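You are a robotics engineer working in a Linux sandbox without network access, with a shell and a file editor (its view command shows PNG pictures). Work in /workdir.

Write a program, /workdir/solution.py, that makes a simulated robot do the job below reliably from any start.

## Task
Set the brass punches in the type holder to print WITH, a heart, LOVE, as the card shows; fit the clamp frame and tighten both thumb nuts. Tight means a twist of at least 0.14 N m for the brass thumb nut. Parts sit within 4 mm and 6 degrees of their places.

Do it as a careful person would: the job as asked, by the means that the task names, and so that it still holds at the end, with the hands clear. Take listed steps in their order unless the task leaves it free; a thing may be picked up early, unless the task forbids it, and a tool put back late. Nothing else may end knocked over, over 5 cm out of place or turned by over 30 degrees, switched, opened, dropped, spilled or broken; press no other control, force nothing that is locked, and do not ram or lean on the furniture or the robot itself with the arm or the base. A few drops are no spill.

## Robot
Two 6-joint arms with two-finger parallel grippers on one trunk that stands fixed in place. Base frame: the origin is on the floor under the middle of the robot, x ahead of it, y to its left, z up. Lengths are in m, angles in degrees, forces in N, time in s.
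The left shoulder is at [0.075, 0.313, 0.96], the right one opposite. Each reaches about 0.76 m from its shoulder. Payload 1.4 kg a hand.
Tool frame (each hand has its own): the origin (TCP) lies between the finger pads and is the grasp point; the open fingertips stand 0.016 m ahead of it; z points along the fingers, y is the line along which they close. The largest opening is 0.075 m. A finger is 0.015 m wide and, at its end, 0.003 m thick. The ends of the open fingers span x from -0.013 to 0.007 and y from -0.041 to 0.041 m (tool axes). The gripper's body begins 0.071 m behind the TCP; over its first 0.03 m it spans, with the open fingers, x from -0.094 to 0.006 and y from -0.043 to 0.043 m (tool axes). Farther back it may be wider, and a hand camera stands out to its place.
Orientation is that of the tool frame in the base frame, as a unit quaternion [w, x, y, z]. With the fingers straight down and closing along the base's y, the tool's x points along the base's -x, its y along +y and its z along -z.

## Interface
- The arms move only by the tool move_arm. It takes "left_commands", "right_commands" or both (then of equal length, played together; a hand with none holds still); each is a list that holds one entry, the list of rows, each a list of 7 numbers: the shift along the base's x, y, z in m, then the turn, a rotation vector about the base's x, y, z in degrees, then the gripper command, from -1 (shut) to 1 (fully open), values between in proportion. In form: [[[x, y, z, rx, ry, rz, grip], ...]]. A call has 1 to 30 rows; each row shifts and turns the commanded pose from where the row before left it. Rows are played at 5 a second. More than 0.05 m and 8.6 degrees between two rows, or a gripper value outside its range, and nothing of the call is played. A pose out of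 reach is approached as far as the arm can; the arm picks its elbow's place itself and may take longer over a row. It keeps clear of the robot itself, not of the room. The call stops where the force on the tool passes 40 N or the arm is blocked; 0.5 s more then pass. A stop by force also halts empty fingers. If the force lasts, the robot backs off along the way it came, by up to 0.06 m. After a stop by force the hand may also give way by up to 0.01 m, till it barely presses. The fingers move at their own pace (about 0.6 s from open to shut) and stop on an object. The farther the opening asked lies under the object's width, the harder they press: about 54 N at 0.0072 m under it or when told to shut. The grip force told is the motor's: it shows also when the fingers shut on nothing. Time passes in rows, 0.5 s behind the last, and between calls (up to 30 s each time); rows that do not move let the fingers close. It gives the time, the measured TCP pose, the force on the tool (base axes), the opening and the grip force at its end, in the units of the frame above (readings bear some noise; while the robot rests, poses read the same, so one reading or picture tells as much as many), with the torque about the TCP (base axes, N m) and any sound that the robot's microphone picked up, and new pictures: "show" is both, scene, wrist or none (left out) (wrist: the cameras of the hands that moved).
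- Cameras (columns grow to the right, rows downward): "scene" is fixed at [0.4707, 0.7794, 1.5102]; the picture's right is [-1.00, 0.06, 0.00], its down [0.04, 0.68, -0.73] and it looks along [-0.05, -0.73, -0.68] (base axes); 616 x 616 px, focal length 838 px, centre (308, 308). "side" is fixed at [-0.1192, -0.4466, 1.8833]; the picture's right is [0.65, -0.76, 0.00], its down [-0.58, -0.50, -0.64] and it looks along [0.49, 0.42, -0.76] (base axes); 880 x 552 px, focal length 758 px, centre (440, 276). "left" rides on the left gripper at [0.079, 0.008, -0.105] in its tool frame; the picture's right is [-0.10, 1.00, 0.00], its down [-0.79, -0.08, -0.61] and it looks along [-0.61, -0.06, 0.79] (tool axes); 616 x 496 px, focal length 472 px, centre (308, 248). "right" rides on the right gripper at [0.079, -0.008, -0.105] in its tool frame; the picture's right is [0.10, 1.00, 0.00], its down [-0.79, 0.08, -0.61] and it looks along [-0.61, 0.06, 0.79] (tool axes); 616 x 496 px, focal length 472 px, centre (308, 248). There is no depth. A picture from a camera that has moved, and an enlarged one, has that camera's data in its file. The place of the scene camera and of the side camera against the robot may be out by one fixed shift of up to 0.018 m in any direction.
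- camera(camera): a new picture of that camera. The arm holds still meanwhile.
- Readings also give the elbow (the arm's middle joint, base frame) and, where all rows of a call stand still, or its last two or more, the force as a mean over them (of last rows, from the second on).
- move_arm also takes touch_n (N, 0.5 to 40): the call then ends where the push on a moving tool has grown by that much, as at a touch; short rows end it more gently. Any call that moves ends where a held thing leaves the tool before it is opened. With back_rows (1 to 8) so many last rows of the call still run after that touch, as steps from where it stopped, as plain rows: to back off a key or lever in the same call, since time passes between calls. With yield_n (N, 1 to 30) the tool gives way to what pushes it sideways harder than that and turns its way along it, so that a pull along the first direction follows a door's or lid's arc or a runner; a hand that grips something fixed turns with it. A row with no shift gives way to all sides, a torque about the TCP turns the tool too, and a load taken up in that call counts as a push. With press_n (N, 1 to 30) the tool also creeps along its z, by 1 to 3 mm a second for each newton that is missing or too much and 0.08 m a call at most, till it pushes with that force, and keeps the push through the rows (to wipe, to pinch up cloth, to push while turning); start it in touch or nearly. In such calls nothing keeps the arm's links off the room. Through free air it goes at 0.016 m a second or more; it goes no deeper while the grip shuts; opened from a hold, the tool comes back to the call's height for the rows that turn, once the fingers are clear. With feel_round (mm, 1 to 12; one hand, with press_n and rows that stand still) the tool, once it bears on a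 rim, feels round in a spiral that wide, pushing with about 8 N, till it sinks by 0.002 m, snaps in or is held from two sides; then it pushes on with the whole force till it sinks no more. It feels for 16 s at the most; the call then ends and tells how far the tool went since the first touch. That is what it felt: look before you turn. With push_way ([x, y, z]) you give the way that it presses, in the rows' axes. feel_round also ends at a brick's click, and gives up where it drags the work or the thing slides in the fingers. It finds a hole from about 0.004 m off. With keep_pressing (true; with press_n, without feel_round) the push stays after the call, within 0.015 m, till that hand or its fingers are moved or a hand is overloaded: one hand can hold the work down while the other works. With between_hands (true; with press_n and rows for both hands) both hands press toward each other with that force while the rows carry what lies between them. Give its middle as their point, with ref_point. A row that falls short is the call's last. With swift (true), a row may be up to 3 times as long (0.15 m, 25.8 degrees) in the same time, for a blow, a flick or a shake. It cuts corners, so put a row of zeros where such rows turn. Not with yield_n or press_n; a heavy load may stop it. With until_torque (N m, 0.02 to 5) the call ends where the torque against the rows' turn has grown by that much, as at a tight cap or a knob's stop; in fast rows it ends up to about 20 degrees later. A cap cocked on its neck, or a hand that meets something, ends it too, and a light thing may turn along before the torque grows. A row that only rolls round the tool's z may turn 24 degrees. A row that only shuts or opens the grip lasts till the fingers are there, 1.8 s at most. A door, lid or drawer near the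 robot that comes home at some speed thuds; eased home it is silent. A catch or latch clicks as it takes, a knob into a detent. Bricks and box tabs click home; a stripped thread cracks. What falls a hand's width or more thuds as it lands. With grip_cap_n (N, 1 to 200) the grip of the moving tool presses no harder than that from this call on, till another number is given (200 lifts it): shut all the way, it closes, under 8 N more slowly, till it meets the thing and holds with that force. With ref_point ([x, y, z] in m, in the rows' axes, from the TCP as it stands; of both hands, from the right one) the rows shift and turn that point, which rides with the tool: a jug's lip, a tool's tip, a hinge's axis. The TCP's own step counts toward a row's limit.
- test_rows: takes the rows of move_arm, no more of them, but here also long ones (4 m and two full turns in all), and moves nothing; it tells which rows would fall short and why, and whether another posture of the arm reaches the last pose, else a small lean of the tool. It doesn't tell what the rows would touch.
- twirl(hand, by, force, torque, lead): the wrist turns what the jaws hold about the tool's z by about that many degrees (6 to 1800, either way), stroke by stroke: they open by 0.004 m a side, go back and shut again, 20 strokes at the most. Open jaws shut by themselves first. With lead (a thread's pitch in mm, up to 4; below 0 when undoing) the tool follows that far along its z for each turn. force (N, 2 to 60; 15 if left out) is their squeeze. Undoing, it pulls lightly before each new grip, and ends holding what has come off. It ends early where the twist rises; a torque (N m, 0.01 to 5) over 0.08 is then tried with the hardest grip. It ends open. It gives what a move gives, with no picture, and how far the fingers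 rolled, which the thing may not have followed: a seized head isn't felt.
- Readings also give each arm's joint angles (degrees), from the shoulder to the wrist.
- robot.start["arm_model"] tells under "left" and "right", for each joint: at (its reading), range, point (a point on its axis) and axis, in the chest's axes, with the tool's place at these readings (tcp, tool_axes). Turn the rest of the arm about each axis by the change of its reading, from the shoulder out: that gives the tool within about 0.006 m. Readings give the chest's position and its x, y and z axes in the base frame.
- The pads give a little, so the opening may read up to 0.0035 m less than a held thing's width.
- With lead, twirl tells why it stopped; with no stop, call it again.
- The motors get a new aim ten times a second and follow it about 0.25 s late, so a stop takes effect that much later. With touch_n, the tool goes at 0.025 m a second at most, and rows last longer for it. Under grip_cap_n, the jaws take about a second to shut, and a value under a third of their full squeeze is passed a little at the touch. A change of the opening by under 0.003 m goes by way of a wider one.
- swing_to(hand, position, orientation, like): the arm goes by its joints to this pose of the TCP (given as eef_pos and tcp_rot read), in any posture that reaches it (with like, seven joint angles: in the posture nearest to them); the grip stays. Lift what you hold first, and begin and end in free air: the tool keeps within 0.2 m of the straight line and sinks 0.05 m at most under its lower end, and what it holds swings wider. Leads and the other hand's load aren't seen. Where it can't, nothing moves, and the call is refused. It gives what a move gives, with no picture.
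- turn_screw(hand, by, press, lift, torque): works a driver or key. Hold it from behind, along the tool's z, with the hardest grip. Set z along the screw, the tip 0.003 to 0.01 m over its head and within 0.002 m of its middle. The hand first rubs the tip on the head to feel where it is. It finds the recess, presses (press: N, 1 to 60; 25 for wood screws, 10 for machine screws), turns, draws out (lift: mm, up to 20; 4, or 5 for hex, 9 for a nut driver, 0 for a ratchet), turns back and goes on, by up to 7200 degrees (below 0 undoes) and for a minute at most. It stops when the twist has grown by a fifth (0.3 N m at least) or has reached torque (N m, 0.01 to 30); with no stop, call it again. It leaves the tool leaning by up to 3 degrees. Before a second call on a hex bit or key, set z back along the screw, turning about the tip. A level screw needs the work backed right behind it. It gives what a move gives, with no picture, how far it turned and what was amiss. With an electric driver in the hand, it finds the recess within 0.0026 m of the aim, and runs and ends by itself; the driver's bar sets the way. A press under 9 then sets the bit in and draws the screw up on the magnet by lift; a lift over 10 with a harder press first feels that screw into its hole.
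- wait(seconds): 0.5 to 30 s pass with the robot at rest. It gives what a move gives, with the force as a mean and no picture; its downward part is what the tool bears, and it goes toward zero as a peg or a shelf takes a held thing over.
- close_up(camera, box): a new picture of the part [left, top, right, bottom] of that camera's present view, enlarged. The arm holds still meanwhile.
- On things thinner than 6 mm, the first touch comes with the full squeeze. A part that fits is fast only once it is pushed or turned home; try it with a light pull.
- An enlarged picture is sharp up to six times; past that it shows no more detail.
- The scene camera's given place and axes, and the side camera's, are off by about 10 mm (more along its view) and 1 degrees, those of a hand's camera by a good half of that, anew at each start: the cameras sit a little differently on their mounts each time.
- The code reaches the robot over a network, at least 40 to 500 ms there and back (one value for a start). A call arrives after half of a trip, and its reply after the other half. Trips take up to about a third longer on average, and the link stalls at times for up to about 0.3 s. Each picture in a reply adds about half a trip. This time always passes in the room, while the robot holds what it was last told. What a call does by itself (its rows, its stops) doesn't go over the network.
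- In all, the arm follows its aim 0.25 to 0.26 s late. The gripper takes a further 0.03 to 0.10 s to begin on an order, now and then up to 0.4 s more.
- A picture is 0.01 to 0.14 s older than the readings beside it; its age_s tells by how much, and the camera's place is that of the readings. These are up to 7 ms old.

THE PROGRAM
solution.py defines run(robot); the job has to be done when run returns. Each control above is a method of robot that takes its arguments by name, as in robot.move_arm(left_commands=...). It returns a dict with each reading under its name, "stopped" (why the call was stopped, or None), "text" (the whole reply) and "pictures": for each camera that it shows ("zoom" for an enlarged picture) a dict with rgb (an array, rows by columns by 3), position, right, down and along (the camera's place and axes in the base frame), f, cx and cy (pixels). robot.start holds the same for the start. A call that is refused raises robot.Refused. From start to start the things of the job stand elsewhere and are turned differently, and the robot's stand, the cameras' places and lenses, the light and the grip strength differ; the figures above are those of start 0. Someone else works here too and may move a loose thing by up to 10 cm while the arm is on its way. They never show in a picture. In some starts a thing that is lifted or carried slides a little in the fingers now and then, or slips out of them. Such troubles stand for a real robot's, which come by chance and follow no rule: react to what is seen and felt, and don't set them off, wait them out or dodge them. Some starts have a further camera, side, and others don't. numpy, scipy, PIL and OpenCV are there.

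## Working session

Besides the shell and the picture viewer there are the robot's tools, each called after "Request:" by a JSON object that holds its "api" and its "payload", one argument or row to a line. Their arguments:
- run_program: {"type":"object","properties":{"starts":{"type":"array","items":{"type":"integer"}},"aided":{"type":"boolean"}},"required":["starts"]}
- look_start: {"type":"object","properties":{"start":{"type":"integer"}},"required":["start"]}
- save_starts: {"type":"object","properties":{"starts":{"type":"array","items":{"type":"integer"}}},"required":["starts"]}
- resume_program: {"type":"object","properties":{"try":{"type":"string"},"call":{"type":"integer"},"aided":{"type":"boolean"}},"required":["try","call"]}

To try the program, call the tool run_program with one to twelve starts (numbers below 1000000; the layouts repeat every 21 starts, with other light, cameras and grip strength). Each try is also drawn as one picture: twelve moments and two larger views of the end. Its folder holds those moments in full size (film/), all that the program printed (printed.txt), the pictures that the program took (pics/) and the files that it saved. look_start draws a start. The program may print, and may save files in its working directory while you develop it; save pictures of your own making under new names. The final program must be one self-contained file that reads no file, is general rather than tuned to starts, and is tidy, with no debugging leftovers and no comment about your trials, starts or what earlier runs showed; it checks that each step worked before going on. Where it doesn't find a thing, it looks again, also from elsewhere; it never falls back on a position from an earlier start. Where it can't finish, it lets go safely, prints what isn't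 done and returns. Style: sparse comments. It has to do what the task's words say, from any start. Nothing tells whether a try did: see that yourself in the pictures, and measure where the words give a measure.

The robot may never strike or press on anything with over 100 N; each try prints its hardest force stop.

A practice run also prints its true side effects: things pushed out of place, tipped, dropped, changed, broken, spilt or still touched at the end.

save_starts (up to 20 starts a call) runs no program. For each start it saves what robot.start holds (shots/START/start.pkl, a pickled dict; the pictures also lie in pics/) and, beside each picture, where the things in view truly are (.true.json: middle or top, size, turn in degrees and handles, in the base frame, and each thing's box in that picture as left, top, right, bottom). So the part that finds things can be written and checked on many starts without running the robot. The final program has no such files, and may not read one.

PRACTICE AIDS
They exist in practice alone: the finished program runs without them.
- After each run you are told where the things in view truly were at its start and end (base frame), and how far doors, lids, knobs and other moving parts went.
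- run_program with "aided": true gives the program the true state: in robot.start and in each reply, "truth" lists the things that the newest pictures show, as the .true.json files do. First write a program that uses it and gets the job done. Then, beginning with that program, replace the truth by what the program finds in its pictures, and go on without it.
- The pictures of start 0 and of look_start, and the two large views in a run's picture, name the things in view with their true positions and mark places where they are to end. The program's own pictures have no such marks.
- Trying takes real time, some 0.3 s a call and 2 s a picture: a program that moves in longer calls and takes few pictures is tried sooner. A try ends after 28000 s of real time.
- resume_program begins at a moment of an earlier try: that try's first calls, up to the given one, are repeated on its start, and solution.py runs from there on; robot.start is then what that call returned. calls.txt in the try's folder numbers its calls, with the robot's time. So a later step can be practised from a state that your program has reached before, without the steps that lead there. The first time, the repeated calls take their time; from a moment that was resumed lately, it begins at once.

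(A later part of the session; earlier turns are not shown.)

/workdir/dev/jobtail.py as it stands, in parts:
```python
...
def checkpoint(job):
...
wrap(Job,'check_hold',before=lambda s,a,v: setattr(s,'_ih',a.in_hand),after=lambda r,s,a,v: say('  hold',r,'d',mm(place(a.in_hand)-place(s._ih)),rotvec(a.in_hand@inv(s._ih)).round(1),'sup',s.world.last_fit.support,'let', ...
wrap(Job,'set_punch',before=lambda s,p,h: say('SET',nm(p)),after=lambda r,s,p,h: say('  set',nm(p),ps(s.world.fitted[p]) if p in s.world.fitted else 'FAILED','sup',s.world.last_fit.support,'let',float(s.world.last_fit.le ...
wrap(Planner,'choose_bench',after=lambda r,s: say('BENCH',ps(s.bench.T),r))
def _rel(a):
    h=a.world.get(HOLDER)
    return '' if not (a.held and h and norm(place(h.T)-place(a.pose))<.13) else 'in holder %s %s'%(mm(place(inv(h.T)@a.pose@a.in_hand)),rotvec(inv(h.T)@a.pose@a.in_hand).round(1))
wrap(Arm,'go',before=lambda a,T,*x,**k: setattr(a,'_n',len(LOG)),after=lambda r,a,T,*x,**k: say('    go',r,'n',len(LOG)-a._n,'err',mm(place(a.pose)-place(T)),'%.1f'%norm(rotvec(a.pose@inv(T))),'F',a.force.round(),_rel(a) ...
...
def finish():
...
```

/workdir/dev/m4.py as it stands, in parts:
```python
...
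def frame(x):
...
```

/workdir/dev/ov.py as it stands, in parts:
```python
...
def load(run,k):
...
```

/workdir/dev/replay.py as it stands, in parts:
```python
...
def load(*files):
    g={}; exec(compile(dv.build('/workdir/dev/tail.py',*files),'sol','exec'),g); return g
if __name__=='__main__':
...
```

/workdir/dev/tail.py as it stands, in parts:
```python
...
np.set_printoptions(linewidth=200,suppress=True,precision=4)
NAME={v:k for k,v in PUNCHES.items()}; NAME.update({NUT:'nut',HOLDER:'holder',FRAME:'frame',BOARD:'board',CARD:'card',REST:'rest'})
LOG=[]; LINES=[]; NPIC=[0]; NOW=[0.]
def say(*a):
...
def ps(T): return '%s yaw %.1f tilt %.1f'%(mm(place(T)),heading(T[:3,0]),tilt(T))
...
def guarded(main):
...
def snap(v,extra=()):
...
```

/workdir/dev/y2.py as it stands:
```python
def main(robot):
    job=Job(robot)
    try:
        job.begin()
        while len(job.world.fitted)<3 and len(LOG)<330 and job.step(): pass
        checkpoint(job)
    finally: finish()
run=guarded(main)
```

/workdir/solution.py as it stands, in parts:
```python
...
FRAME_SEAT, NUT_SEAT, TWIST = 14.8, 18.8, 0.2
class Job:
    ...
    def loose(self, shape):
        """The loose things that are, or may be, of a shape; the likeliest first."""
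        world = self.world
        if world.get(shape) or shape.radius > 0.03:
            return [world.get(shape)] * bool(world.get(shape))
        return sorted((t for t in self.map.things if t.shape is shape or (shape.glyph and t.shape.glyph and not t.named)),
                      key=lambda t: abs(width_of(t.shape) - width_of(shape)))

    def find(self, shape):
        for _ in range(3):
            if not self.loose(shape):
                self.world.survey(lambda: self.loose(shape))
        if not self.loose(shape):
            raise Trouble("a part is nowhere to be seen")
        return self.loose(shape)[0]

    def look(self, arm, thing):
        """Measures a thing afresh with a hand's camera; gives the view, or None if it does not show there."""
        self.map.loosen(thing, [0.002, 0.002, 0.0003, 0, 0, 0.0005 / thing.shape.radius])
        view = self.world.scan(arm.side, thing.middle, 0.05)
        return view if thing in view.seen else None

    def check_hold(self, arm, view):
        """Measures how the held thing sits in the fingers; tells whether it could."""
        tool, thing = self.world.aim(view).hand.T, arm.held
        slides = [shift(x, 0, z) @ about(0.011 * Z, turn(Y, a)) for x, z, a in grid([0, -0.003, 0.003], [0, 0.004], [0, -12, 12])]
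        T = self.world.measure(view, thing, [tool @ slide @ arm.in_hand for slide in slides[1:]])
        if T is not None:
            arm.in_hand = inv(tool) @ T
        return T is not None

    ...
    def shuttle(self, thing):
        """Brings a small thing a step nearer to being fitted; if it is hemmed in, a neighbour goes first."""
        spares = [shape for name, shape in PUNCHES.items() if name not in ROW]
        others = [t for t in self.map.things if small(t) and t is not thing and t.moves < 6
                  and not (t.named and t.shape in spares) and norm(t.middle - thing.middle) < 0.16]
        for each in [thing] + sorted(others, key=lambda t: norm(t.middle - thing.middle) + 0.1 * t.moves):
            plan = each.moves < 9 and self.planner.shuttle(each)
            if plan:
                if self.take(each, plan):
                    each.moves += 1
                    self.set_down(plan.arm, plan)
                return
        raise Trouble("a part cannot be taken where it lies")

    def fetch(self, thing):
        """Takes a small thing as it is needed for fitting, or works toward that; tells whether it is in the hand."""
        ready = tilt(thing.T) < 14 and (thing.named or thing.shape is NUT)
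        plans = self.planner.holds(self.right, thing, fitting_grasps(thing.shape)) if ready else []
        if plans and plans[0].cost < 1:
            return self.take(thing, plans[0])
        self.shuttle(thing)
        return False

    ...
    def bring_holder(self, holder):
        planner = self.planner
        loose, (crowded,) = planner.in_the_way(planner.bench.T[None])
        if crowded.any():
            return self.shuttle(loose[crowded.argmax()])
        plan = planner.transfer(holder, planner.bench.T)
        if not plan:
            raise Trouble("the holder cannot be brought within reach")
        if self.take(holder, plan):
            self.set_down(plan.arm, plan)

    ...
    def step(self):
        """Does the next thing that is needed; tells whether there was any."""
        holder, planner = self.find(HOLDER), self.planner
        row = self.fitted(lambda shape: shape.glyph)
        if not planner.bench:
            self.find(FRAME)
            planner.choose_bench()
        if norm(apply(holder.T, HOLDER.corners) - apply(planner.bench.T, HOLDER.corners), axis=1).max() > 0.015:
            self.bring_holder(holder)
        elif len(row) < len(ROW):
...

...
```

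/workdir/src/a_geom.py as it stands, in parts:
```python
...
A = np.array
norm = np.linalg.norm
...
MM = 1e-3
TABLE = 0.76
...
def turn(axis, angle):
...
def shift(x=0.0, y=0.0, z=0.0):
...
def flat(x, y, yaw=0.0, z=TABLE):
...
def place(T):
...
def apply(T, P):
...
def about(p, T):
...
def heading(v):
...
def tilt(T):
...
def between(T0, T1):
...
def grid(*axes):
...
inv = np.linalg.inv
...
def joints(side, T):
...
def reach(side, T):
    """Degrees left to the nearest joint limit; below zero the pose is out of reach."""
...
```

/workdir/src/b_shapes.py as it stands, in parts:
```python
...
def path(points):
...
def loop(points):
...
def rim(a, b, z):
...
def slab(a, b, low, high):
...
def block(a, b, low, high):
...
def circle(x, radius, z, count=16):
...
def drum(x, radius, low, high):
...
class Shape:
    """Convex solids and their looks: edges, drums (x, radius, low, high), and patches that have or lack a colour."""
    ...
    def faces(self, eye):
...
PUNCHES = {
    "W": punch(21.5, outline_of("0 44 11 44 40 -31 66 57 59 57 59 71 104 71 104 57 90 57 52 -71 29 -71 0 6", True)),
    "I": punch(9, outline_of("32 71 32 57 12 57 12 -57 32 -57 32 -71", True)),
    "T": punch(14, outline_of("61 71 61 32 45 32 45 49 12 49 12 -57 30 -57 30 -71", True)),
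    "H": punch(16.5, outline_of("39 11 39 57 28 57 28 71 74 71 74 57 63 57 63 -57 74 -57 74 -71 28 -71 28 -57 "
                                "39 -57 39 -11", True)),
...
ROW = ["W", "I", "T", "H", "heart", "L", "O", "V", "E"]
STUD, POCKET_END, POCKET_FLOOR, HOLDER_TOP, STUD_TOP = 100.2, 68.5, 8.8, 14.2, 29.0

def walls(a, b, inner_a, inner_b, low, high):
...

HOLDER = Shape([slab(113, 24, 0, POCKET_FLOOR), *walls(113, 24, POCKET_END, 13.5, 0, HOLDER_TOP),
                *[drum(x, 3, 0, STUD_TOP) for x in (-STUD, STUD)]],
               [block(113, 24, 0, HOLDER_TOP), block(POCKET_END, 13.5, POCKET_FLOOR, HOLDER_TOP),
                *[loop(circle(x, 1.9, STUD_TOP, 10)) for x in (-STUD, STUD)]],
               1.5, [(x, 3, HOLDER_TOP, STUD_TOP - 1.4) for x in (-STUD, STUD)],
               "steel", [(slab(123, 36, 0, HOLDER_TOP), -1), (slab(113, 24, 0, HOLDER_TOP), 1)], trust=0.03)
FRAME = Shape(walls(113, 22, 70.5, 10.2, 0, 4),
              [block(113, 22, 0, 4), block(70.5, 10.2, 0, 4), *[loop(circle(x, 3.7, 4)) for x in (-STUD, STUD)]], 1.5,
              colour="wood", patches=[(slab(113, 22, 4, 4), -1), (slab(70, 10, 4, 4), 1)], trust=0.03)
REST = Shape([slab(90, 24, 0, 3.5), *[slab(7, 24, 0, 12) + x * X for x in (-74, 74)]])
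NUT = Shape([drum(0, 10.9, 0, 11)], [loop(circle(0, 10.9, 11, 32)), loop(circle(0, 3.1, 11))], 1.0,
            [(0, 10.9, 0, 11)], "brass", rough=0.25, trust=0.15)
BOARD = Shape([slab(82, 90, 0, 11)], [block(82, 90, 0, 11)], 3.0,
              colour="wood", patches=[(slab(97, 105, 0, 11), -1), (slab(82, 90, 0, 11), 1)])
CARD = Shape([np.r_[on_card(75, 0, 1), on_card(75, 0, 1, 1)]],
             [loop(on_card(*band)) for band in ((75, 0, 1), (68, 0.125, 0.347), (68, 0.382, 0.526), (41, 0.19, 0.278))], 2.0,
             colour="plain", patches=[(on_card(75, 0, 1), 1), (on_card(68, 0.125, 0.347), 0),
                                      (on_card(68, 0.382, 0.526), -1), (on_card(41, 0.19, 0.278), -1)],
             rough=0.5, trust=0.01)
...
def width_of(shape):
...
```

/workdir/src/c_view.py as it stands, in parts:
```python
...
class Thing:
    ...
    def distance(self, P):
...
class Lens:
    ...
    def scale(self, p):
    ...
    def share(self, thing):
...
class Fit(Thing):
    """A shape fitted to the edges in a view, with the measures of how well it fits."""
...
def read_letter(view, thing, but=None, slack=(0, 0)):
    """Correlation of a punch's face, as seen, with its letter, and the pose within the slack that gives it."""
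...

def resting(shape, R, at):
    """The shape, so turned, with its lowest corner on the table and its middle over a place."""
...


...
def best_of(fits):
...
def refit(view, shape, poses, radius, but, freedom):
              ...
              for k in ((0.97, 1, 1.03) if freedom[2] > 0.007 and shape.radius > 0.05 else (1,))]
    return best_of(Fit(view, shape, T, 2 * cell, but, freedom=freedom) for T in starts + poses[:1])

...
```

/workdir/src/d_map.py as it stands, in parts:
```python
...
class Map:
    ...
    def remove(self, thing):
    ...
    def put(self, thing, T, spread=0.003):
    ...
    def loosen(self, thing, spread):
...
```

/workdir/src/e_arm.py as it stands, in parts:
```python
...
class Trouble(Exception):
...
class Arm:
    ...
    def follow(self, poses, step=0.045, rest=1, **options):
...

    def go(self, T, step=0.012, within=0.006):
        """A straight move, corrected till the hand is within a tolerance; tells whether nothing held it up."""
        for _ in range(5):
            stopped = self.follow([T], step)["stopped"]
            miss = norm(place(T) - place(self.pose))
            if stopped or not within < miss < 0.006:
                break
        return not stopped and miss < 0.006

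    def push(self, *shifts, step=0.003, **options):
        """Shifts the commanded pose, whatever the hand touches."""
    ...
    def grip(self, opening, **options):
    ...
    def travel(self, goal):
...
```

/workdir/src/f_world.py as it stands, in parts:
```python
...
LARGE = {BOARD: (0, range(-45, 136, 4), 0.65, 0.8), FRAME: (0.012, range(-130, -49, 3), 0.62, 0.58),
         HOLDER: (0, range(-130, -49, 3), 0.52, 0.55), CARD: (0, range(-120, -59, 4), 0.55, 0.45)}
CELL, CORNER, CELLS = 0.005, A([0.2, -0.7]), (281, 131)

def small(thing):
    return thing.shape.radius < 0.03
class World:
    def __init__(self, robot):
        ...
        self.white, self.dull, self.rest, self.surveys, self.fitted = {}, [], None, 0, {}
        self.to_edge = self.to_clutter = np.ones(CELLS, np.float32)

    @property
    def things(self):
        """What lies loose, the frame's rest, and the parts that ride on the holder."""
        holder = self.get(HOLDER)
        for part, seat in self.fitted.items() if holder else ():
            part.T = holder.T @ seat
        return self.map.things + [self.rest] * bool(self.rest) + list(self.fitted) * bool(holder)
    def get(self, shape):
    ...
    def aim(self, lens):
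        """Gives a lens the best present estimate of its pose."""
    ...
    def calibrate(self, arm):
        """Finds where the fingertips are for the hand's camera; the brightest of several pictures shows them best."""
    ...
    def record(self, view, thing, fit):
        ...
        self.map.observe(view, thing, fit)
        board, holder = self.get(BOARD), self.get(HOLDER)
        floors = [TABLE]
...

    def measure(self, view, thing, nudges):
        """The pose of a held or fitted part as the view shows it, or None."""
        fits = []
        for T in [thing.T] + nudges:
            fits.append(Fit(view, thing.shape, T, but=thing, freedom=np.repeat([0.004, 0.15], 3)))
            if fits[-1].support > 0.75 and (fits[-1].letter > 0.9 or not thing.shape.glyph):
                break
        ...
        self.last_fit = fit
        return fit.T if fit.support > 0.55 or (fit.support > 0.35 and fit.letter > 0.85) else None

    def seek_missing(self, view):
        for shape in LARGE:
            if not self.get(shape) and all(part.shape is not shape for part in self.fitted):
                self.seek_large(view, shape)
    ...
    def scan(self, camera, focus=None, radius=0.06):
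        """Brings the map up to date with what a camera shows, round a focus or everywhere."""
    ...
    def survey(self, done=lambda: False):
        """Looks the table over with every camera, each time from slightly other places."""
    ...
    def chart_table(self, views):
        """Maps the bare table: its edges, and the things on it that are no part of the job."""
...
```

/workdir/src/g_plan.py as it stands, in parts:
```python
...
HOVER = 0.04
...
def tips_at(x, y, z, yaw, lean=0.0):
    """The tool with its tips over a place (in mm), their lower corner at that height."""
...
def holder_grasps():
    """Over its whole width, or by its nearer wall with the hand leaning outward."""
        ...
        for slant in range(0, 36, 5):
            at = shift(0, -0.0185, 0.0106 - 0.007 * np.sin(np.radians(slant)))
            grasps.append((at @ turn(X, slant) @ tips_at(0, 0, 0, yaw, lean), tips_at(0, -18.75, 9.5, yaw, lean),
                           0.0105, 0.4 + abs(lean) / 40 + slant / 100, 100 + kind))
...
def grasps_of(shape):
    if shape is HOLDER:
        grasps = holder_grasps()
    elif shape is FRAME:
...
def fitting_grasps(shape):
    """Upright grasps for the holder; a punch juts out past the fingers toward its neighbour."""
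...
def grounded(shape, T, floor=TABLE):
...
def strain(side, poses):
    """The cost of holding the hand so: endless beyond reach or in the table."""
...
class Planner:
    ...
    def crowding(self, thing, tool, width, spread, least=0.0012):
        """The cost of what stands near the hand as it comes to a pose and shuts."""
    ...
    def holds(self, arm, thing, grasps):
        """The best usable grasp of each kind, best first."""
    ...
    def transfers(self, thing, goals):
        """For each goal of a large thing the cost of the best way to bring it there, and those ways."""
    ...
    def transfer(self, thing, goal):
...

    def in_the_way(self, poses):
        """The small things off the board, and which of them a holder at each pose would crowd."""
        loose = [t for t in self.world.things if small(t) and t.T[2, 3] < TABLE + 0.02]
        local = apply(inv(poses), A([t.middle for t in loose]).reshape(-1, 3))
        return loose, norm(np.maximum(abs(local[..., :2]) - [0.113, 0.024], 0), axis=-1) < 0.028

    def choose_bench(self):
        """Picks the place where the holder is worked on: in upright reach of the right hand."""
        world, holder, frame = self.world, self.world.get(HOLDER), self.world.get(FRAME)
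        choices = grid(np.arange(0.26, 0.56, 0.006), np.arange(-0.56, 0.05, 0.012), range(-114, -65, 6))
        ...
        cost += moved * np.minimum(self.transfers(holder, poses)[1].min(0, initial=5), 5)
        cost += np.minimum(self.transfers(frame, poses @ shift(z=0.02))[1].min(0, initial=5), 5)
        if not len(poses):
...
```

View /workdir/runs/016_start1/film.png

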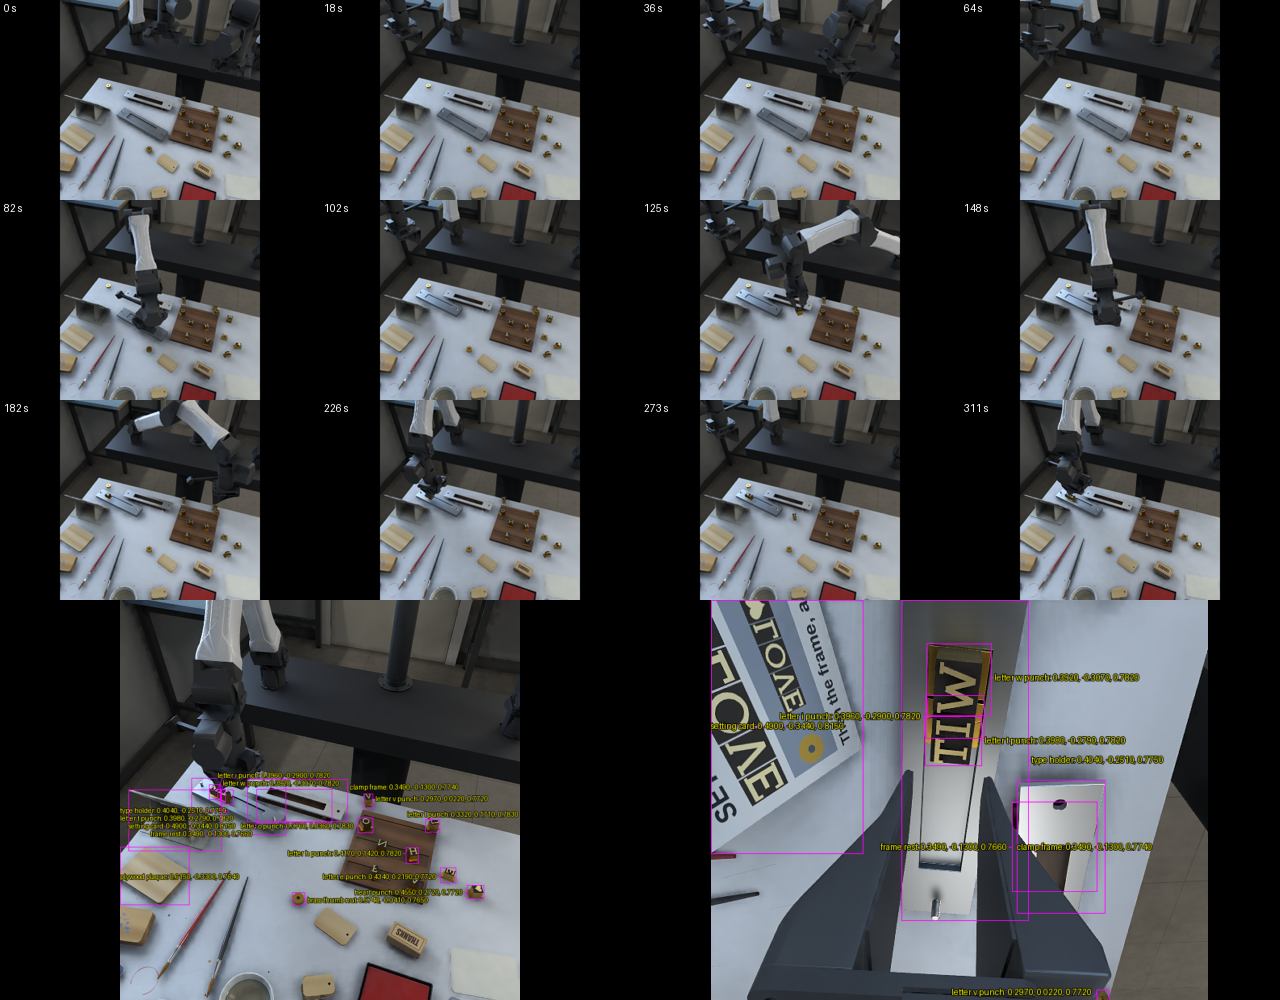

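```bash
cd /workdir && python - <<'E'
import pickle
L,S=pickle.load(open('runs/016_start1/log.pkl','rb'))
for t in L[-1][2]['truth']: print({k:v for k,v in t.items() if k in('name','centre','yaw','tilt','size','foot_top_z')})
E
python dev/ov.py 016_start1 0.8 3 46 47 53 54 61 62
```

```text
{'name': 'type holder', 'centre': [0.404, -0.251, 0.775], 'size': [0.226, 0.048, 0.03], 'yaw': 79.0, 'tilt': 0, 'foot_top_z': [0.76, 0.789]}
{'name': 'letter w punch', 'centre': [0.392, -0.307, 0.782], 'size': [0.022, 0.026, 0.024], 'yaw': -102.0, 'tilt': 0, 'foot_top_z': [0.77, 0.794]}
{'name': 'letter i punch', 'centre': [0.396, -0.29, 0.782], 'size': [0.009, 0.026, 0.024], 'yaw': 79.0, 'tilt': 0, 'foot_top_z': [0.77, 0.794]}
{'name': 'letter t punch', 'centre': [0.398, -0.279, 0.782], 'size': [0.014, 0.026, 0.024], 'yaw': -101.0, 'tilt': 0, 'foot_top_z': [0.77, 0.794]}
{'name': 'letter h punch', 'centre': [0.417, 0.142, 0.782], 'size': [0.016, 0.026, 0.024], 'yaw': 116.0, 'tilt': 6, 'foot_top_z': [0.768, 0.795]}
{'name': 'heart punch', 'centre': [0.455, 0.272, 0.772], 'size': [0.016, 0.026, 0.024], 'yaw': 20.0, 'tilt': 0, 'foot_top_z': [0.76, 0.784]}
{'name': 'letter l punch', 'centre': [0.332, 0.171, 0.783], 'size': [0.012, 0.026, 0.024], 'yaw': 28.0, 'tilt': 0, 'foot_top_z': [0.771, 0.795]}
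{'name': 'letter o punch', 'centre': [0.376, 0.036, 0.783], 'size': [0.018, 0.026, 0.024], 'yaw': 38.0, 'tilt': 0, 'foot_top_z': [0.771, 0.795]}
{'name': 'letter v punch', 'centre': [0.297, 0.022, 0.772], 'size': [0.015, 0.026, 0.024], 'yaw': 113.0, 'tilt': 0, 'foot_top_z': [0.76, 0.784]}
{'name': 'letter e punch', 'centre': [0.434, 0.219, 0.772], 'size': [0.013, 0.026, 0.024], 'yaw': 173.0, 'tilt': 0, 'foot_top_z': [0.76, 0.784]}
{'name': 'clamp frame', 'centre': [0.349, -0.13, 0.774], 'size': [0.226, 0.044, 0.004], 'yaw': -92.0, 'tilt': 0, 'foot_top_z': [0.772, 0.776]}
{'name': 'brass thumb nut', 'centre': [0.574, -0.041, 0.765], 'size': [0.022, 0.021, 0.011], 'yaw': -87.0, 'tilt': 0, 'foot_top_z': [0.76, 0.771]}
{'name': 'brass thumb nut', 'centre': [0.324, -0.345, 0.765], 'size': [0.022, 0.021, 0.011], 'yaw': -121.0, 'tilt': 0, 'foot_top_z': [0.76, 0.771]}
{'name': 'setting card', 'centre': [0.49, -0.344, 0.815], 'size': [0.15, 0.085, 0.109], 'yaw': -90.0, 'tilt': 0, 'foot_top_z': [0.76, 0.869]}
{'name': 'frame rest', 'centre': [0.349, -0.13, 0.766], 'size': [0.18, 0.048, 0.012], 'yaw': -92.0, 'tilt': 0, 'foot_top_z': [0.76, 0.772]}
{'name': 'plywood plaque', 'centre': [0.615, -0.33, 0.764], 'size': [0.12, 0.08, 0.009], 'yaw': -102.0, 'tilt': 0, 'foot_top_z': [0.76, 0.769]}
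```

View /workdir/v/m.png

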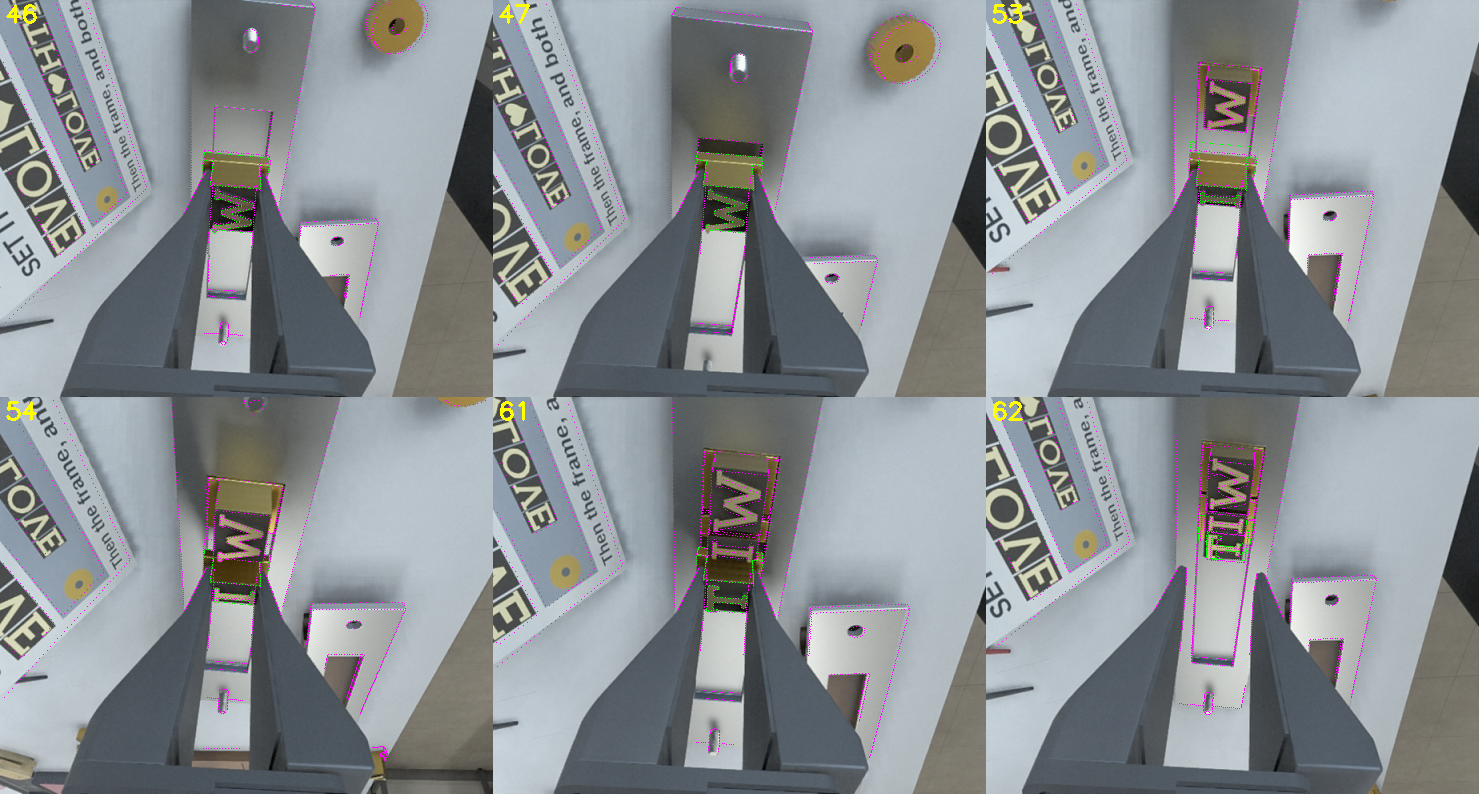

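```bash
cd /workdir && cat > bk.sh <<'E'
#!/bin/bash
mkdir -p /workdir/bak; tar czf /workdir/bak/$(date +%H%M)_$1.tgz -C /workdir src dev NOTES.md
E
chmod +x bk.sh; ./bk.sh first; cat > dev/h1.py <<'E'
import sys; sys.path[:0]=['/workdir/dev']
from ov import *
def holder(fl,top,st,bot,w=24,pw=13.5):
    return Shape([slab(113,w,bot,fl),*walls(113,w,POCKET_END,pw,bot,top),*[drum(x,3,0,st) for x in(-STUD,STUD)]],[block(113,w,bot,top),block(POCKET_END,pw,fl,top),*[loop(circle(x,1.9,st,10)) for x in(-STUD,STUD)]],1.5,[(x,3,top,st-1.4) for x in(-STUD,STUD)],trust=.03)
S=pickle.load(open('runs/016_start1/snap.pkl','rb')); V=[]
for k in S:
    if S[k]['name']!='scene' and k<48:
        v=load('016_start1',k); h=[t for t in v.things if t.shape is HOLDER]
        if h and v.share(h[0])>.4 and v.scale(h[0].middle)>1400: V.append((k,v,h[0]))
print([k for k,_,_ in V])
for a in [(8.8,14.2,29,0),(9.5,15,29.6,0),(9.5,15,29.6,.8),(10,15,29.6,0),(9.5,15,29.6,1.5),(9.5,14.5,29.6,0),(9.5,15.5,29.6,0),(9.5,15,29.6,0,24,13.3),(9.5,15,29.6,0,24,13.7)]:
    sh=holder(*a); F=[Fit(v,sh,h.T,but=h) for k,v,h in V]; print(a,A([f.support for f in F]).round(2),np.mean([f.support for f in F]).round(3),A([(f.T[2,3]-.76)*1e3 for f in F]).round(1))
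E
python dev/h1.py
```

```text
[34, 35, 36, 43, 45, 46, 47]
(8.8, 14.2, 29, 0) [0.69 0.72 0.65 0.61 0.54 0.72 0.81] 0.675 [ 0.1 41.   1.2  1.6 -6.5  1.4 -0.2]
(9.5, 15, 29.6, 0) [0.7  0.72 0.66 0.67 0.51 0.71 0.78] 0.677 [-0.6 40.3  0.4  0.9 -5.4  0.6  0.5]
(9.5, 15, 29.6, 0.8) [0.7  0.72 0.66 0.61 0.48 0.71 0.78] 0.666 [-0.7 40.3  0.4  0.7 -5.3  0.6  0.5]
(10, 15, 29.6, 0) [0.76 0.73 0.66 0.66 0.52 0.72 0.81] 0.695 [-0.6 40.2  0.4  0.9 -6.3  0.6  0.5]
(9.5, 15, 29.6, 1.5) [0.7  0.72 0.66 0.62 0.48 0.71 0.69] 0.653 [-0.6 40.3  0.4  1.8 -5.7  0.6  0.4]
(9.5, 14.5, 29.6, 0) [0.75 0.73 0.67 0.63 0.54 0.72 0.77] 0.687 [-0.2 40.7  1.   0.9 -6.2  1.1 -0.6]
(9.5, 15.5, 29.6, 0) [0.69 0.7  0.75 0.7  0.52 0.74 0.82] 0.703 [-1.2 39.7 -0.1  0.1  0.4  0.1 -0.1]
(9.5, 15, 29.6, 0, 24, 13.3) [0.76 0.73 0.76 0.68 0.55 0.71 0.81] 0.714 [-1.8 40.5  0.3  1.2 -6.6  0.6  0.5]
(9.5, 15, 29.6, 0, 24, 13.7) [0.77 0.6  0.74 0.56 0.47 0.77 0.79] 0.672 [-0.6 39.6  0.2 -2.  -5.9  0.6  0.4]
```

```bash
cd /workdir && python - <<'E'
import re
def sub(f,*pairs):
    s=open(f).read()
    for a,b in pairs:
        assert a in s,(f,a); s=s.replace(a,b)
    open(f,'w').write(s)
open('dev/sub.py','w').write('''def sub(f,*pairs):
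    f='/workdir/'+f; s=open(f).read()
    for a,b in pairs:
        assert a in s,(f,a); s=s.replace(a,b)
    open(f,'w').write(s)
def cut(f,a,b,new):
    f='/workdir/'+f; s=open(f).read(); i=s.index(a); j=s.index(b,i) if b else len(s); open(f,'w').write(s[:i]+new+s[j:])
''')
sub('src/b_shapes.py',("STUD, POCKET_END, POCKET_FLOOR, HOLDER_TOP, STUD_TOP = 100.2, 68.5, 8.8, 14.2, 29.0","STUD, POCKET_END, POCKET_SIDE = 100.2, 68.5, 13.35\nPOCKET_FLOOR, HOLDER_TOP, FRAME_SEAT, NUT_SEAT, STUD_TOP = 9.8, 15.4, 15.8, 19.8, 29.5"),
("POCKET_END, 13.5,","POCKET_END, POCKET_SIDE,"),
("REST = Shape(",'''CLAMPED = Shape([s / MM for s in HOLDER.solids] + walls(113, 22, 70.5, 10.2, FRAME_SEAT, NUT_SEAT),
                [block(113, 24, 0, HOLDER_TOP), rim(113, 22, NUT_SEAT), rim(70.5, 10.2, NUT_SEAT),
                 *[loop(circle(x, 1.9, STUD_TOP, 10)) for x in (-STUD, STUD)]],
                1.5, [(x, 3, NUT_SEAT, STUD_TOP - 1.4) for x in (-STUD, STUD)], "brass",
                [(slab(113, 22, NUT_SEAT, NUT_SEAT), -1), (slab(67, 9, NUT_SEAT, 24), 1)], rough=0.2, trust=0.03)
REST = Shape('''))
sub('src/c_view.py',('''    return best_of(Fit(view, shape, T, 2 * cell, but, freedom=freedom) for T in starts + poses[:1])''',
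'''    starts += poses[:1] + by_letter(view, shape, poses[0], but)
    return best_of(Fit(view, shape, T, 2 * cell, but, freedom=freedom) for T in starts)'''),
('''def resting(shape''','''def by_letter(view, shape, T, but):
    return [read_letter(view, Thing(shape, T), but, (14, 8))[1]] if shape.faces(apply(inv(T), view.eye)) else []


def resting(shape'''))
sub('src/f_world.py',
("CARD: (0, range(-120, -59, 4), 0.55, 0.45)}","CARD: (0, range(-120, -59, 4), 0.55, 0.45),\n         CLAMPED: (0, range(-130, -49, 3), 0.52, 0.4)}"),
("self.to_edge = self.to_clutter =","self.base = HOLDER\n        self.to_edge = self.to_clutter ="),
('''    @property
    def things(self):''','''    @property
    def holder(self):
        return self.get(self.base)

    @property
    def things(self):'''),
("        holder = self.get(HOLDER)\n","        holder = self.holder\n"),
("board, holder = self.get(BOARD), self.get(HOLDER)","board, holder = self.get(BOARD), self.holder"),
('''        for shape in LARGE:
            if not self.get(shape) and all(part.shape is not shape for part in self.fitted):''','''        for shape in [BOARD, FRAME] * (self.base is HOLDER) + [self.base, CARD]:
            if not self.get(shape):'''),
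('''        for T in [thing.T] + nudges:
            fits.append(Fit(view, thing.shape, T, but=thing, freedom=np.repeat([0.004, 0.15], 3)))
''','''        for T in by_letter(view, thing.shape, thing.T, thing) + [thing.T, *nudges]:
            fits.append(Fit(view, thing.shape, T, but=thing, freedom=np.repeat([0.004, 0.15], 3)))
'''),
("        return fit.T if fit.support > 0.55 or (fit.support > 0.35 and fit.letter > 0.85) else None","""        surprise = 0.12 * (gap_between(thing.shape, fit.T, thing.T) > 0.004)
        return fit.T if fit.support > surprise + (0.4 if fit.letter > 0.85 else 0.55) else None"""),
("def measure(self, view, thing, nudges):","def measure(self, view, thing, nudges=()):"),
("def small(thing):",'''def gap_between(shape, T0, T1):
    return norm(apply(T0, shape.corners) - apply(T1, shape.corners), axis=1).max()


def small(thing):'''))
sub('src/g_plan.py',("if shape is HOLDER:\n        grasps = holder_grasps()","if shape in (HOLDER, CLAMPED):\n        grasps = holder_grasps()"),
("0.0106 - 0.007","0.0116 - 0.007"),("tips_at(0, -18.75, 9.5, yaw, lean)","tips_at(0, -18.7, 10.5, yaw, lean)"),
("world, holder, frame = self.world, self.world.get(HOLDER), self.world.get(FRAME)","world, holder, frame = self.world, self.world.holder, self.world.get(FRAME)"),
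("        cost += np.minimum(self.transfers(frame,","        if frame:\n            cost += np.minimum(self.transfers(frame,"),
("loose = [t for t in self.world.things if small(t) and t.T[2, 3] < TABLE + 0.02]","loose = [t for t in self.world.map.things if small(t)]"),
("def in_the_way(self, poses):\n        \"\"\"The small things off the board, and","def in_the_way(self, poses, margin=0.028):\n        \"\"\"The loose small things, and"),
("axis=-1) < 0.028","axis=-1) < margin"))
sub('src/e_arm.py',('''    def go(self, T, step=0.012, within=0.006):
        """A straight move, corrected till the hand is within a tolerance; tells whether nothing held it up."""
        for _ in range(5):
            stopped = self.follow([T], step)["stopped"]
            miss = norm(place(T) - place(self.pose))
            if stopped or not within < miss < 0.006:
                break
        return not stopped and miss < 0.006
''','''    def go(self, T, step=0.012, within=0.008, tries=5):
        """A straight move, corrected till the hand is within a tolerance; tells whether nothing held it up."""
        for _ in range(tries):
            stopped = self.follow([T], step)["stopped"]
            off = between(self.pose, T)
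            miss = norm(off[:3])
            if stopped or miss > 0.008 or max(miss, norm(off[3:]) * (self.held.shape.radius if self.held else 0)) < within:
                break
        return not stopped and miss < 0.008
'''))
E
cat > src/h_job.py <<'E'
# ---------------------------------------------------------------- the job

TWIST = 0.22
SLIDES = [shift(x, 0, z) @ about(0.011 * Z, turn(Y, angle))
          for angle, z, x in grid([0, -10, 10, -22, 22], [0, 0.002, 0.005], [0, -0.002, 0.002])[1:]]


class Job:
    def __init__(self, robot):
        self.robot, self.world = robot, World(robot)
        self.map, self.planner, self.right = self.world.map, Planner(self.world), self.world.arms["right"]
        self.row, self.nuts, self.tight, self.origin = [], {}, set(), None

    def loose(self, shape):
        """The loose things that are, or may be, of a shape; the likeliest first."""
        known = self.world.get(shape)
        if known or shape.radius > 0.03:
            return [known] * bool(known)
        maybe = [t for t in self.map.things if t.shape is shape or (shape.glyph and t.shape.glyph and not t.named)]
        return sorted(maybe, key=lambda t: abs(width_of(t.shape) - width_of(shape)) + 0.0005 * t.moves)

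    def find(self, shape):
        for _ in range(3):
            if not self.loose(shape):
                self.world.survey(lambda: self.loose(shape))
        if not self.loose(shape):
            raise Trouble("a part is nowhere to be seen")
        return self.loose(shape)[0]

    def look(self, arm, thing):
        """Measures a thing afresh with a hand's camera; gives the view, or None if it does not show there."""
        if thing not in self.map.things:
            return None
        self.map.loosen(thing, [0.002, 0.002, 0.0003, 0, 0, 0.0005 / thing.shape.radius])
        view = self.world.scan(arm.side, thing.middle, 0.05)
        return view if thing in view.seen else None

    def look_again(self, arm, thing):
        """Looks from higher up, and for a thing that does not show there, all round."""
        arm.travel(shift(z=0.05) @ arm.pose)
        view = self.look(arm, thing)
        if not view:
            self.map.remove(thing)
            self.world.scan(arm.side)
        return view

    def check_hold(self, arm, view):
        """Measures how the held thing sits in the fingers; tells whether it could."""
        tool = self.world.aim(view).hand.T
        T = self.world.measure(view, arm.held, [tool @ slide @ arm.in_hand for slide in SLIDES])
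        if T is not None:
            arm.in_hand = inv(tool) @ T
        return T is not None

    # ------------------------------------------------------------ picking up and setting down

    def take(self, thing, plan):
        arm, grasp = plan.arm, plan.grasp
        back, failure = shift(z=-HOVER * (1 if small(thing) else 1.5)), (thing, arm, grasp.kind)
        self.planner.failures[failure] += 0.02
        arm.asked = plan.spread if small(thing) else 0.075
        arm.travel(thing.T @ grasp.pick @ back)
        if not self.look(arm, thing):
            self.planner.failures[failure] += 0.4
            self.look_again(arm, thing)
            return False
        goal, arm.asked = thing.T @ grasp.pick, plan.spread
        off = between(arm.pose, goal @ back)
        if norm(off[:3]) > 0.008 or norm(off[3:]) > 0.1 or reach(arm.side, goal) < -3 or np.isinf(
                self.planner.crowding(thing, goal, grasp.width, plan.spread, 0.0005)):
            return False
        if arm.go(goal @ shift(z=-0.028), within=0.0015) and arm.go(goal, within=0.0008):
            arm.grip(0)
            if max(0.003, grasp.width - 0.006) < arm.opening < grasp.width + 0.009:
                self.map.remove(thing)
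                self.origin = plan._replace(release=arm.pose @ inv(grasp.hold))
                arm.held, arm.in_hand, arm.least = thing, inv(grasp.hold), max(0.002, grasp.width - 0.0075)
                arm.push(0.028 * Z, step=0.007)
                return True
            arm.grip(plan.spread)
        self.planner.failures[failure] += 0.5
        arm.go(goal @ back)
        return False

    def let_go(self, arm, gap=0.01):
        thing, arm.held = arm.held, None
        thing.T = arm.pose @ arm.in_hand
        arm.grip(min(0.075, arm.opening + 0.002 + gap))
        arm.go(arm.pose @ shift(z=-HOVER), step=0.008)
        return thing

    def set_down(self, plan, floor=TABLE):
        arm, thing = plan.arm, plan.arm.held
        arm.travel(shift(z=0.035) @ plan.release @ plan.grasp.hold)
        view = self.world.scan(arm.side, apply(plan.release, thing.shape.middle), 0.05)
        self.check_hold(arm, view)
        tools = [plan.release @ inv(arm.in_hand), plan.release @ plan.grasp.hold]
        tools = [grounded(thing.shape, tool @ arm.in_hand, floor - 0.0003) @ inv(arm.in_hand) for tool in tools]
        tool = tools[int(np.isinf(strain(arm.side, shift(z=0.002) @ tools[0])))]
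        arm.go(shift(z=0.01) @ tool, within=0.003)
        arm.go(tool, 0.004, 0.001, 2)
        T = self.let_go(arm).T
        self.map.put(thing, flat(*T[:2, 3], heading(T[:3, 0]), floor) if tilt(T) < 45 else T)
        self.look(arm, thing)

    def put_back(self):
        self.set_down(self.origin, max(TABLE, apply(self.origin.release, self.origin.arm.held.shape.corners)[:, 2].min()))

    def shuttle(self, thing):
        """Brings a small thing a step nearer to being fitted; if it is hemmed in, a neighbour goes first."""
        spares = [shape for name, shape in PUNCHES.items() if name not in ROW]
        others = [t for t in self.map.things if small(t) and t is not thing and t.moves < 6
                  and not (t.named and t.shape in spares) and norm(t.middle - thing.middle) < 0.16]
        for each in [thing] + sorted(others, key=lambda t: norm(t.middle - thing.middle) + 0.1 * t.moves):
            plan = each.moves < 9 and self.planner.shuttle(each)
            if plan:
                if self.take(each, plan):
                    each.moves += 1
                    self.set_down(plan)
                return
        raise Trouble("a part cannot be taken where it lies")

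    def fetch(self, thing):
        """Takes a small thing as it is needed for fitting, or works toward that; tells whether it is in the hand."""
        ready = tilt(thing.T) < 14 and (thing.named or thing.shape is NUT)
        plans = self.planner.holds(self.right, thing, fitting_grasps(thing.shape)) if ready else []
        if plans and plans[0].cost < 1:
            return self.take(thing, plans[0])
        self.shuttle(thing)
        return False

    # ------------------------------------------------------------ the steps

    def bring_holder(self, holder):
        planner = self.planner
        loose, (crowded,) = planner.in_the_way(planner.bench.T[None])
        if crowded.any():
            return self.shuttle(loose[crowded.argmax()])
        plan = planner.transfer(holder, planner.bench.T)
        if not plan:
            raise Trouble("the holder cannot be brought within reach")
        if self.take(holder, plan):
            self.set_down(plan)

    def sight(self, arm, holder):
        """Measures the holder, the end of its row and the held part in one view; tells whether the holder is there."""
        view = self.look(arm, holder)
        if view:
            self.check_hold(arm, view)
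            for punch in self.row[-1:] * (len(self.row) < len(ROW)):
                T = self.world.measure(self.world.aim(view), punch)
                if T is not None:
                    self.world.fitted[punch][0, 3] = (inv(holder.T) @ T)[0, 3]
        return bool(view)

    def seat(self, arm, holder, goal, depth):
        """Lowers the held part onto a pose in the holder, shifting it about while it hangs by over a depth."""
        height = lambda: (inv(holder.T) @ arm.pose @ arm.in_hand)[2, 3] - goal[2, 3]
        along, across = holder.T[:3, 0], holder.T[:3, 1]
        arm.push(-(height() + 0.002) * Z)
        for way in (1.5 * across, 1.5 * along, 2.5 * across, 2.5 * (across - along), 2.5 * (across + along)):
            if height() > depth:
                arm.push(way * MM - 0.0007 * Z, -2 * way * MM, way * MM, step=0.0008)
        return height() < depth

    def set_punch(self, punch, holder):
        arm, fitted, width = self.right, self.world.fitted, width_of(punch.shape)
        flip = turn(Z, 0 if arm.in_hand[0, 0] > 0 else 180)
        gap = 0.0022 if len(self.row) < len(ROW) - 1 else 0.0013

        def goal(back, up=0.0):
            end = fitted[self.row[-1]][0, 3] - width_of(self.row[-1].shape) / 2 if self.row else POCKET_END * MM
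            return shift(end - width / 2 - back, 0, POCKET_FLOOR * MM + up) @ flip

        tool = lambda back, up: holder.T @ goal(back, up) @ inv(arm.in_hand)
        arm.travel(tool(0.005, 0.034))
        for _ in range(3):
            if not self.sight(arm, holder) or reach(arm.side, tool(0, 0)) < -2 or tilt(tool(0, 0)) < 160:
                break
            arm.go(tool(0.005, 0.028), within=0.0015)
            arm.go(tool(gap + 0.0015, 0.009), within=0.002)
            self.sight(arm, holder)
            arm.go(tool(gap, 0.0075), within=0.0004)
            if self.seat(arm, holder, goal(gap), 0.0025):
                self.pack(arm, holder, goal(0))
                self.let_go(arm, 0.008)
                return self.confirm_punch(punch, holder, goal(0))
            arm.go(tool(0.005, 0.034))
        self.put_back()

    @staticmethod
    def pack(arm, holder, goal):
        """Slides the held punch up to its neighbour, and so closes the row."""
        lack = lambda: goal[0, 3] - (inv(holder.T) @ arm.pose @ arm.in_hand)[0, 3]
        arm.push(0.001 * Z + (np.clip(lack(), 0, 0.004) + 0.003) * holder.T[:3, 0], step=0.0015)
        for _ in range(2):
            if lack() > -0.0005:
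                arm.push(0.0015 * holder.T[:3, 0])

    def confirm_punch(self, punch, holder, goal):
        self.map.put(punch, punch.T, 0.0015)
        if not self.look(self.right, punch) and not self.look_again(self.right, punch):
            return
        seat = inv(holder.T) @ punch.T
        if gap_between(punch.shape, seat, goal) < 0.0035:
            self.map.remove(punch)
            self.world.fitted[punch] = shift(seat[0, 3] - goal[0, 3]) @ goal
            self.row.append(punch)

    def fit_frame(self, frame, holder):
        seat = shift(z=FRAME_SEAT * MM)
        plan = self.planner.transfer(frame, holder.T @ shift(z=0.002) @ seat)
        if not plan:
            raise Trouble("the frame cannot be brought onto the holder")
        if not self.take(frame, plan):
            return
        arm = plan.arm
        tool = lambda aside, up: holder.T @ shift(0, aside, up) @ seat @ inv(arm.in_hand)
        aside = min((0.04, -0.04), key=lambda y: strain(arm.side, tool(y, 0.03)) + 5 * abs(y + 0.04 * MM))
        for _ in range(3):
            arm.travel(tool(aside, 0.03))
            if not self.sight(arm, holder):
                break
            arm.go(tool(0, 0.028), within=0.001)
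            arm.go(tool(0, 0.02), within=0.0004)
            if self.seat(arm, holder, shift(z=0.002) @ seat, 0.003):
                self.let_go(arm, 0.012)
                return self.confirm_frame(arm, frame, holder, seat)
            arm.go(tool(0, 0.03))
        self.put_back()

    def confirm_frame(self, arm, frame, holder, seat):
        frame.T = holder.T @ seat
        T = self.world.measure(self.world.view(arm.side), frame, [shift(z=z) @ frame.T for z in (0.004, 0.009, 0.015)])
        if T is not None and gap_between(FRAME, T, frame.T) < 0.004:
            holder.shape = self.world.base = CLAMPED

    def set_nut(self, nut, holder, stud):
        arm = self.right
        spins = turn(Z, np.arange(0, 360, 10))
        tools = holder.T @ shift(stud * MM, 0, STUD_TOP * MM) @ spins @ inv(arm.in_hand)
        spin = spins[np.argmin(strain("right", tools) + abs(joints("right", tools)[:, 5]) / 1000)]
        tool = lambda up: holder.T @ shift(stud * MM, 0, STUD_TOP * MM + up) @ spin @ inv(arm.in_hand)
        arm.travel(tool(0.02))
        if not self.sight(arm, holder):
            return self.put_back()
        arm.go(tool(0.006), within=0.001)
        self.sight(arm, holder)
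        arm.go(tool(0.002), within=0.0005)
        arm.push(-0.006 * Z)
        self.nuts[stud] = nut

    def step(self):
        """Does the next thing that is needed; tells whether there was any."""
        world, planner = self.world, self.planner
        holder = self.find(world.base)
        off_bench = lambda: not planner.bench or gap_between(HOLDER, holder.T, planner.bench.T) > 0.015
        if off_bench():
            if world.base is HOLDER:
                self.find(FRAME)
            planner.choose_bench()
        if off_bench():
            self.bring_holder(holder)
        elif len(self.row) < len(ROW):
            punch = self.find(PUNCHES[ROW[len(self.row)]])
            if self.fetch(punch):
                self.set_punch(punch, holder)
        elif world.base is HOLDER:
            self.fit_frame(self.find(FRAME), holder)
        elif len(self.nuts) < 1:
            nut = self.find(NUT)
            if self.fetch(nut):
                self.set_nut(nut, holder, next(stud for stud in (STUD, -STUD) if stud not in self.nuts))
        else:
            return False
        return True

    def recover(self):
        for arm in self.world.arms.values():
            if arm.held:
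                arm.held = None
                arm.travel(shift(z=0.04) @ arm.pose)
                arm.grip(0.075)
                self.world.scan(arm.side)

    def begin(self):
        for arm in self.world.arms.values():
            self.world.calibrate(arm)
        self.world.chart_table(self.world.survey())

    def work(self, more=lambda: True):
        for _ in range(150):
            try:
                if not more() or not self.step():
                    return
            except Slipped:
                self.recover()


E
python - <<'E'
import sys; sys.path[:0]=['/workdir/dev']
from sub import *
sub('dev/tail.py',("REST:'rest'})","REST:'rest',CLAMPED:'clamped'})"))
sub('dev/dv.py',("REST:'rest'})","REST:'rest',CLAMPED:'clamped'})"))
sub('dev/jobtail.py',("h=a.world.get(HOLDER)","h=a.world.holder"),("norm(place(h.T)-place(a.pose))<.13","h.distance(place(a.pose))<.04"),
("else 'FAILED','sup',s.world.last_fit.support,'let',float(s.world.last_fit.letter)))","else 'FAILED '+ps(inv(h.T)@p.T)))\nwrap(Job,'recover',before=lambda s: say('SLIPPED'))\nwrap(Job,'put_back',before=lambda s: say('PUT BACK'))\nwrap(Job,'confirm_frame',after=lambda r,s,a,f,h,seat: say('  frame',s.world.base is CLAMPED,ps(inv(h.T)@s.world.last_fit.T),s.world.last_fit.support))"))
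open('dev/y2.py','w').write('''def main(robot):
    job=Job(robot)
    try:
        job.begin(); job.work(lambda: len(LOG)<1100)
        checkpoint(job)
    finally: finish()
run=guarded(main)
''')
open('dev/y3.py','w').write('''def main(robot):
    job=Job(robot)
    try:
        job.begin(); job.work(lambda: len(LOG)<150 and not(job.planner.bench and job.world.holder and gap_between(HOLDER,job.world.holder.T,job.planner.bench.T)<.015))
        checkpoint(job)
    finally: finish()
run=guarded(main)
''')
E
./mk.sh dev/tail.py dev/jobtail.py dev/y2.py
```

```text
1843 solution.py
```

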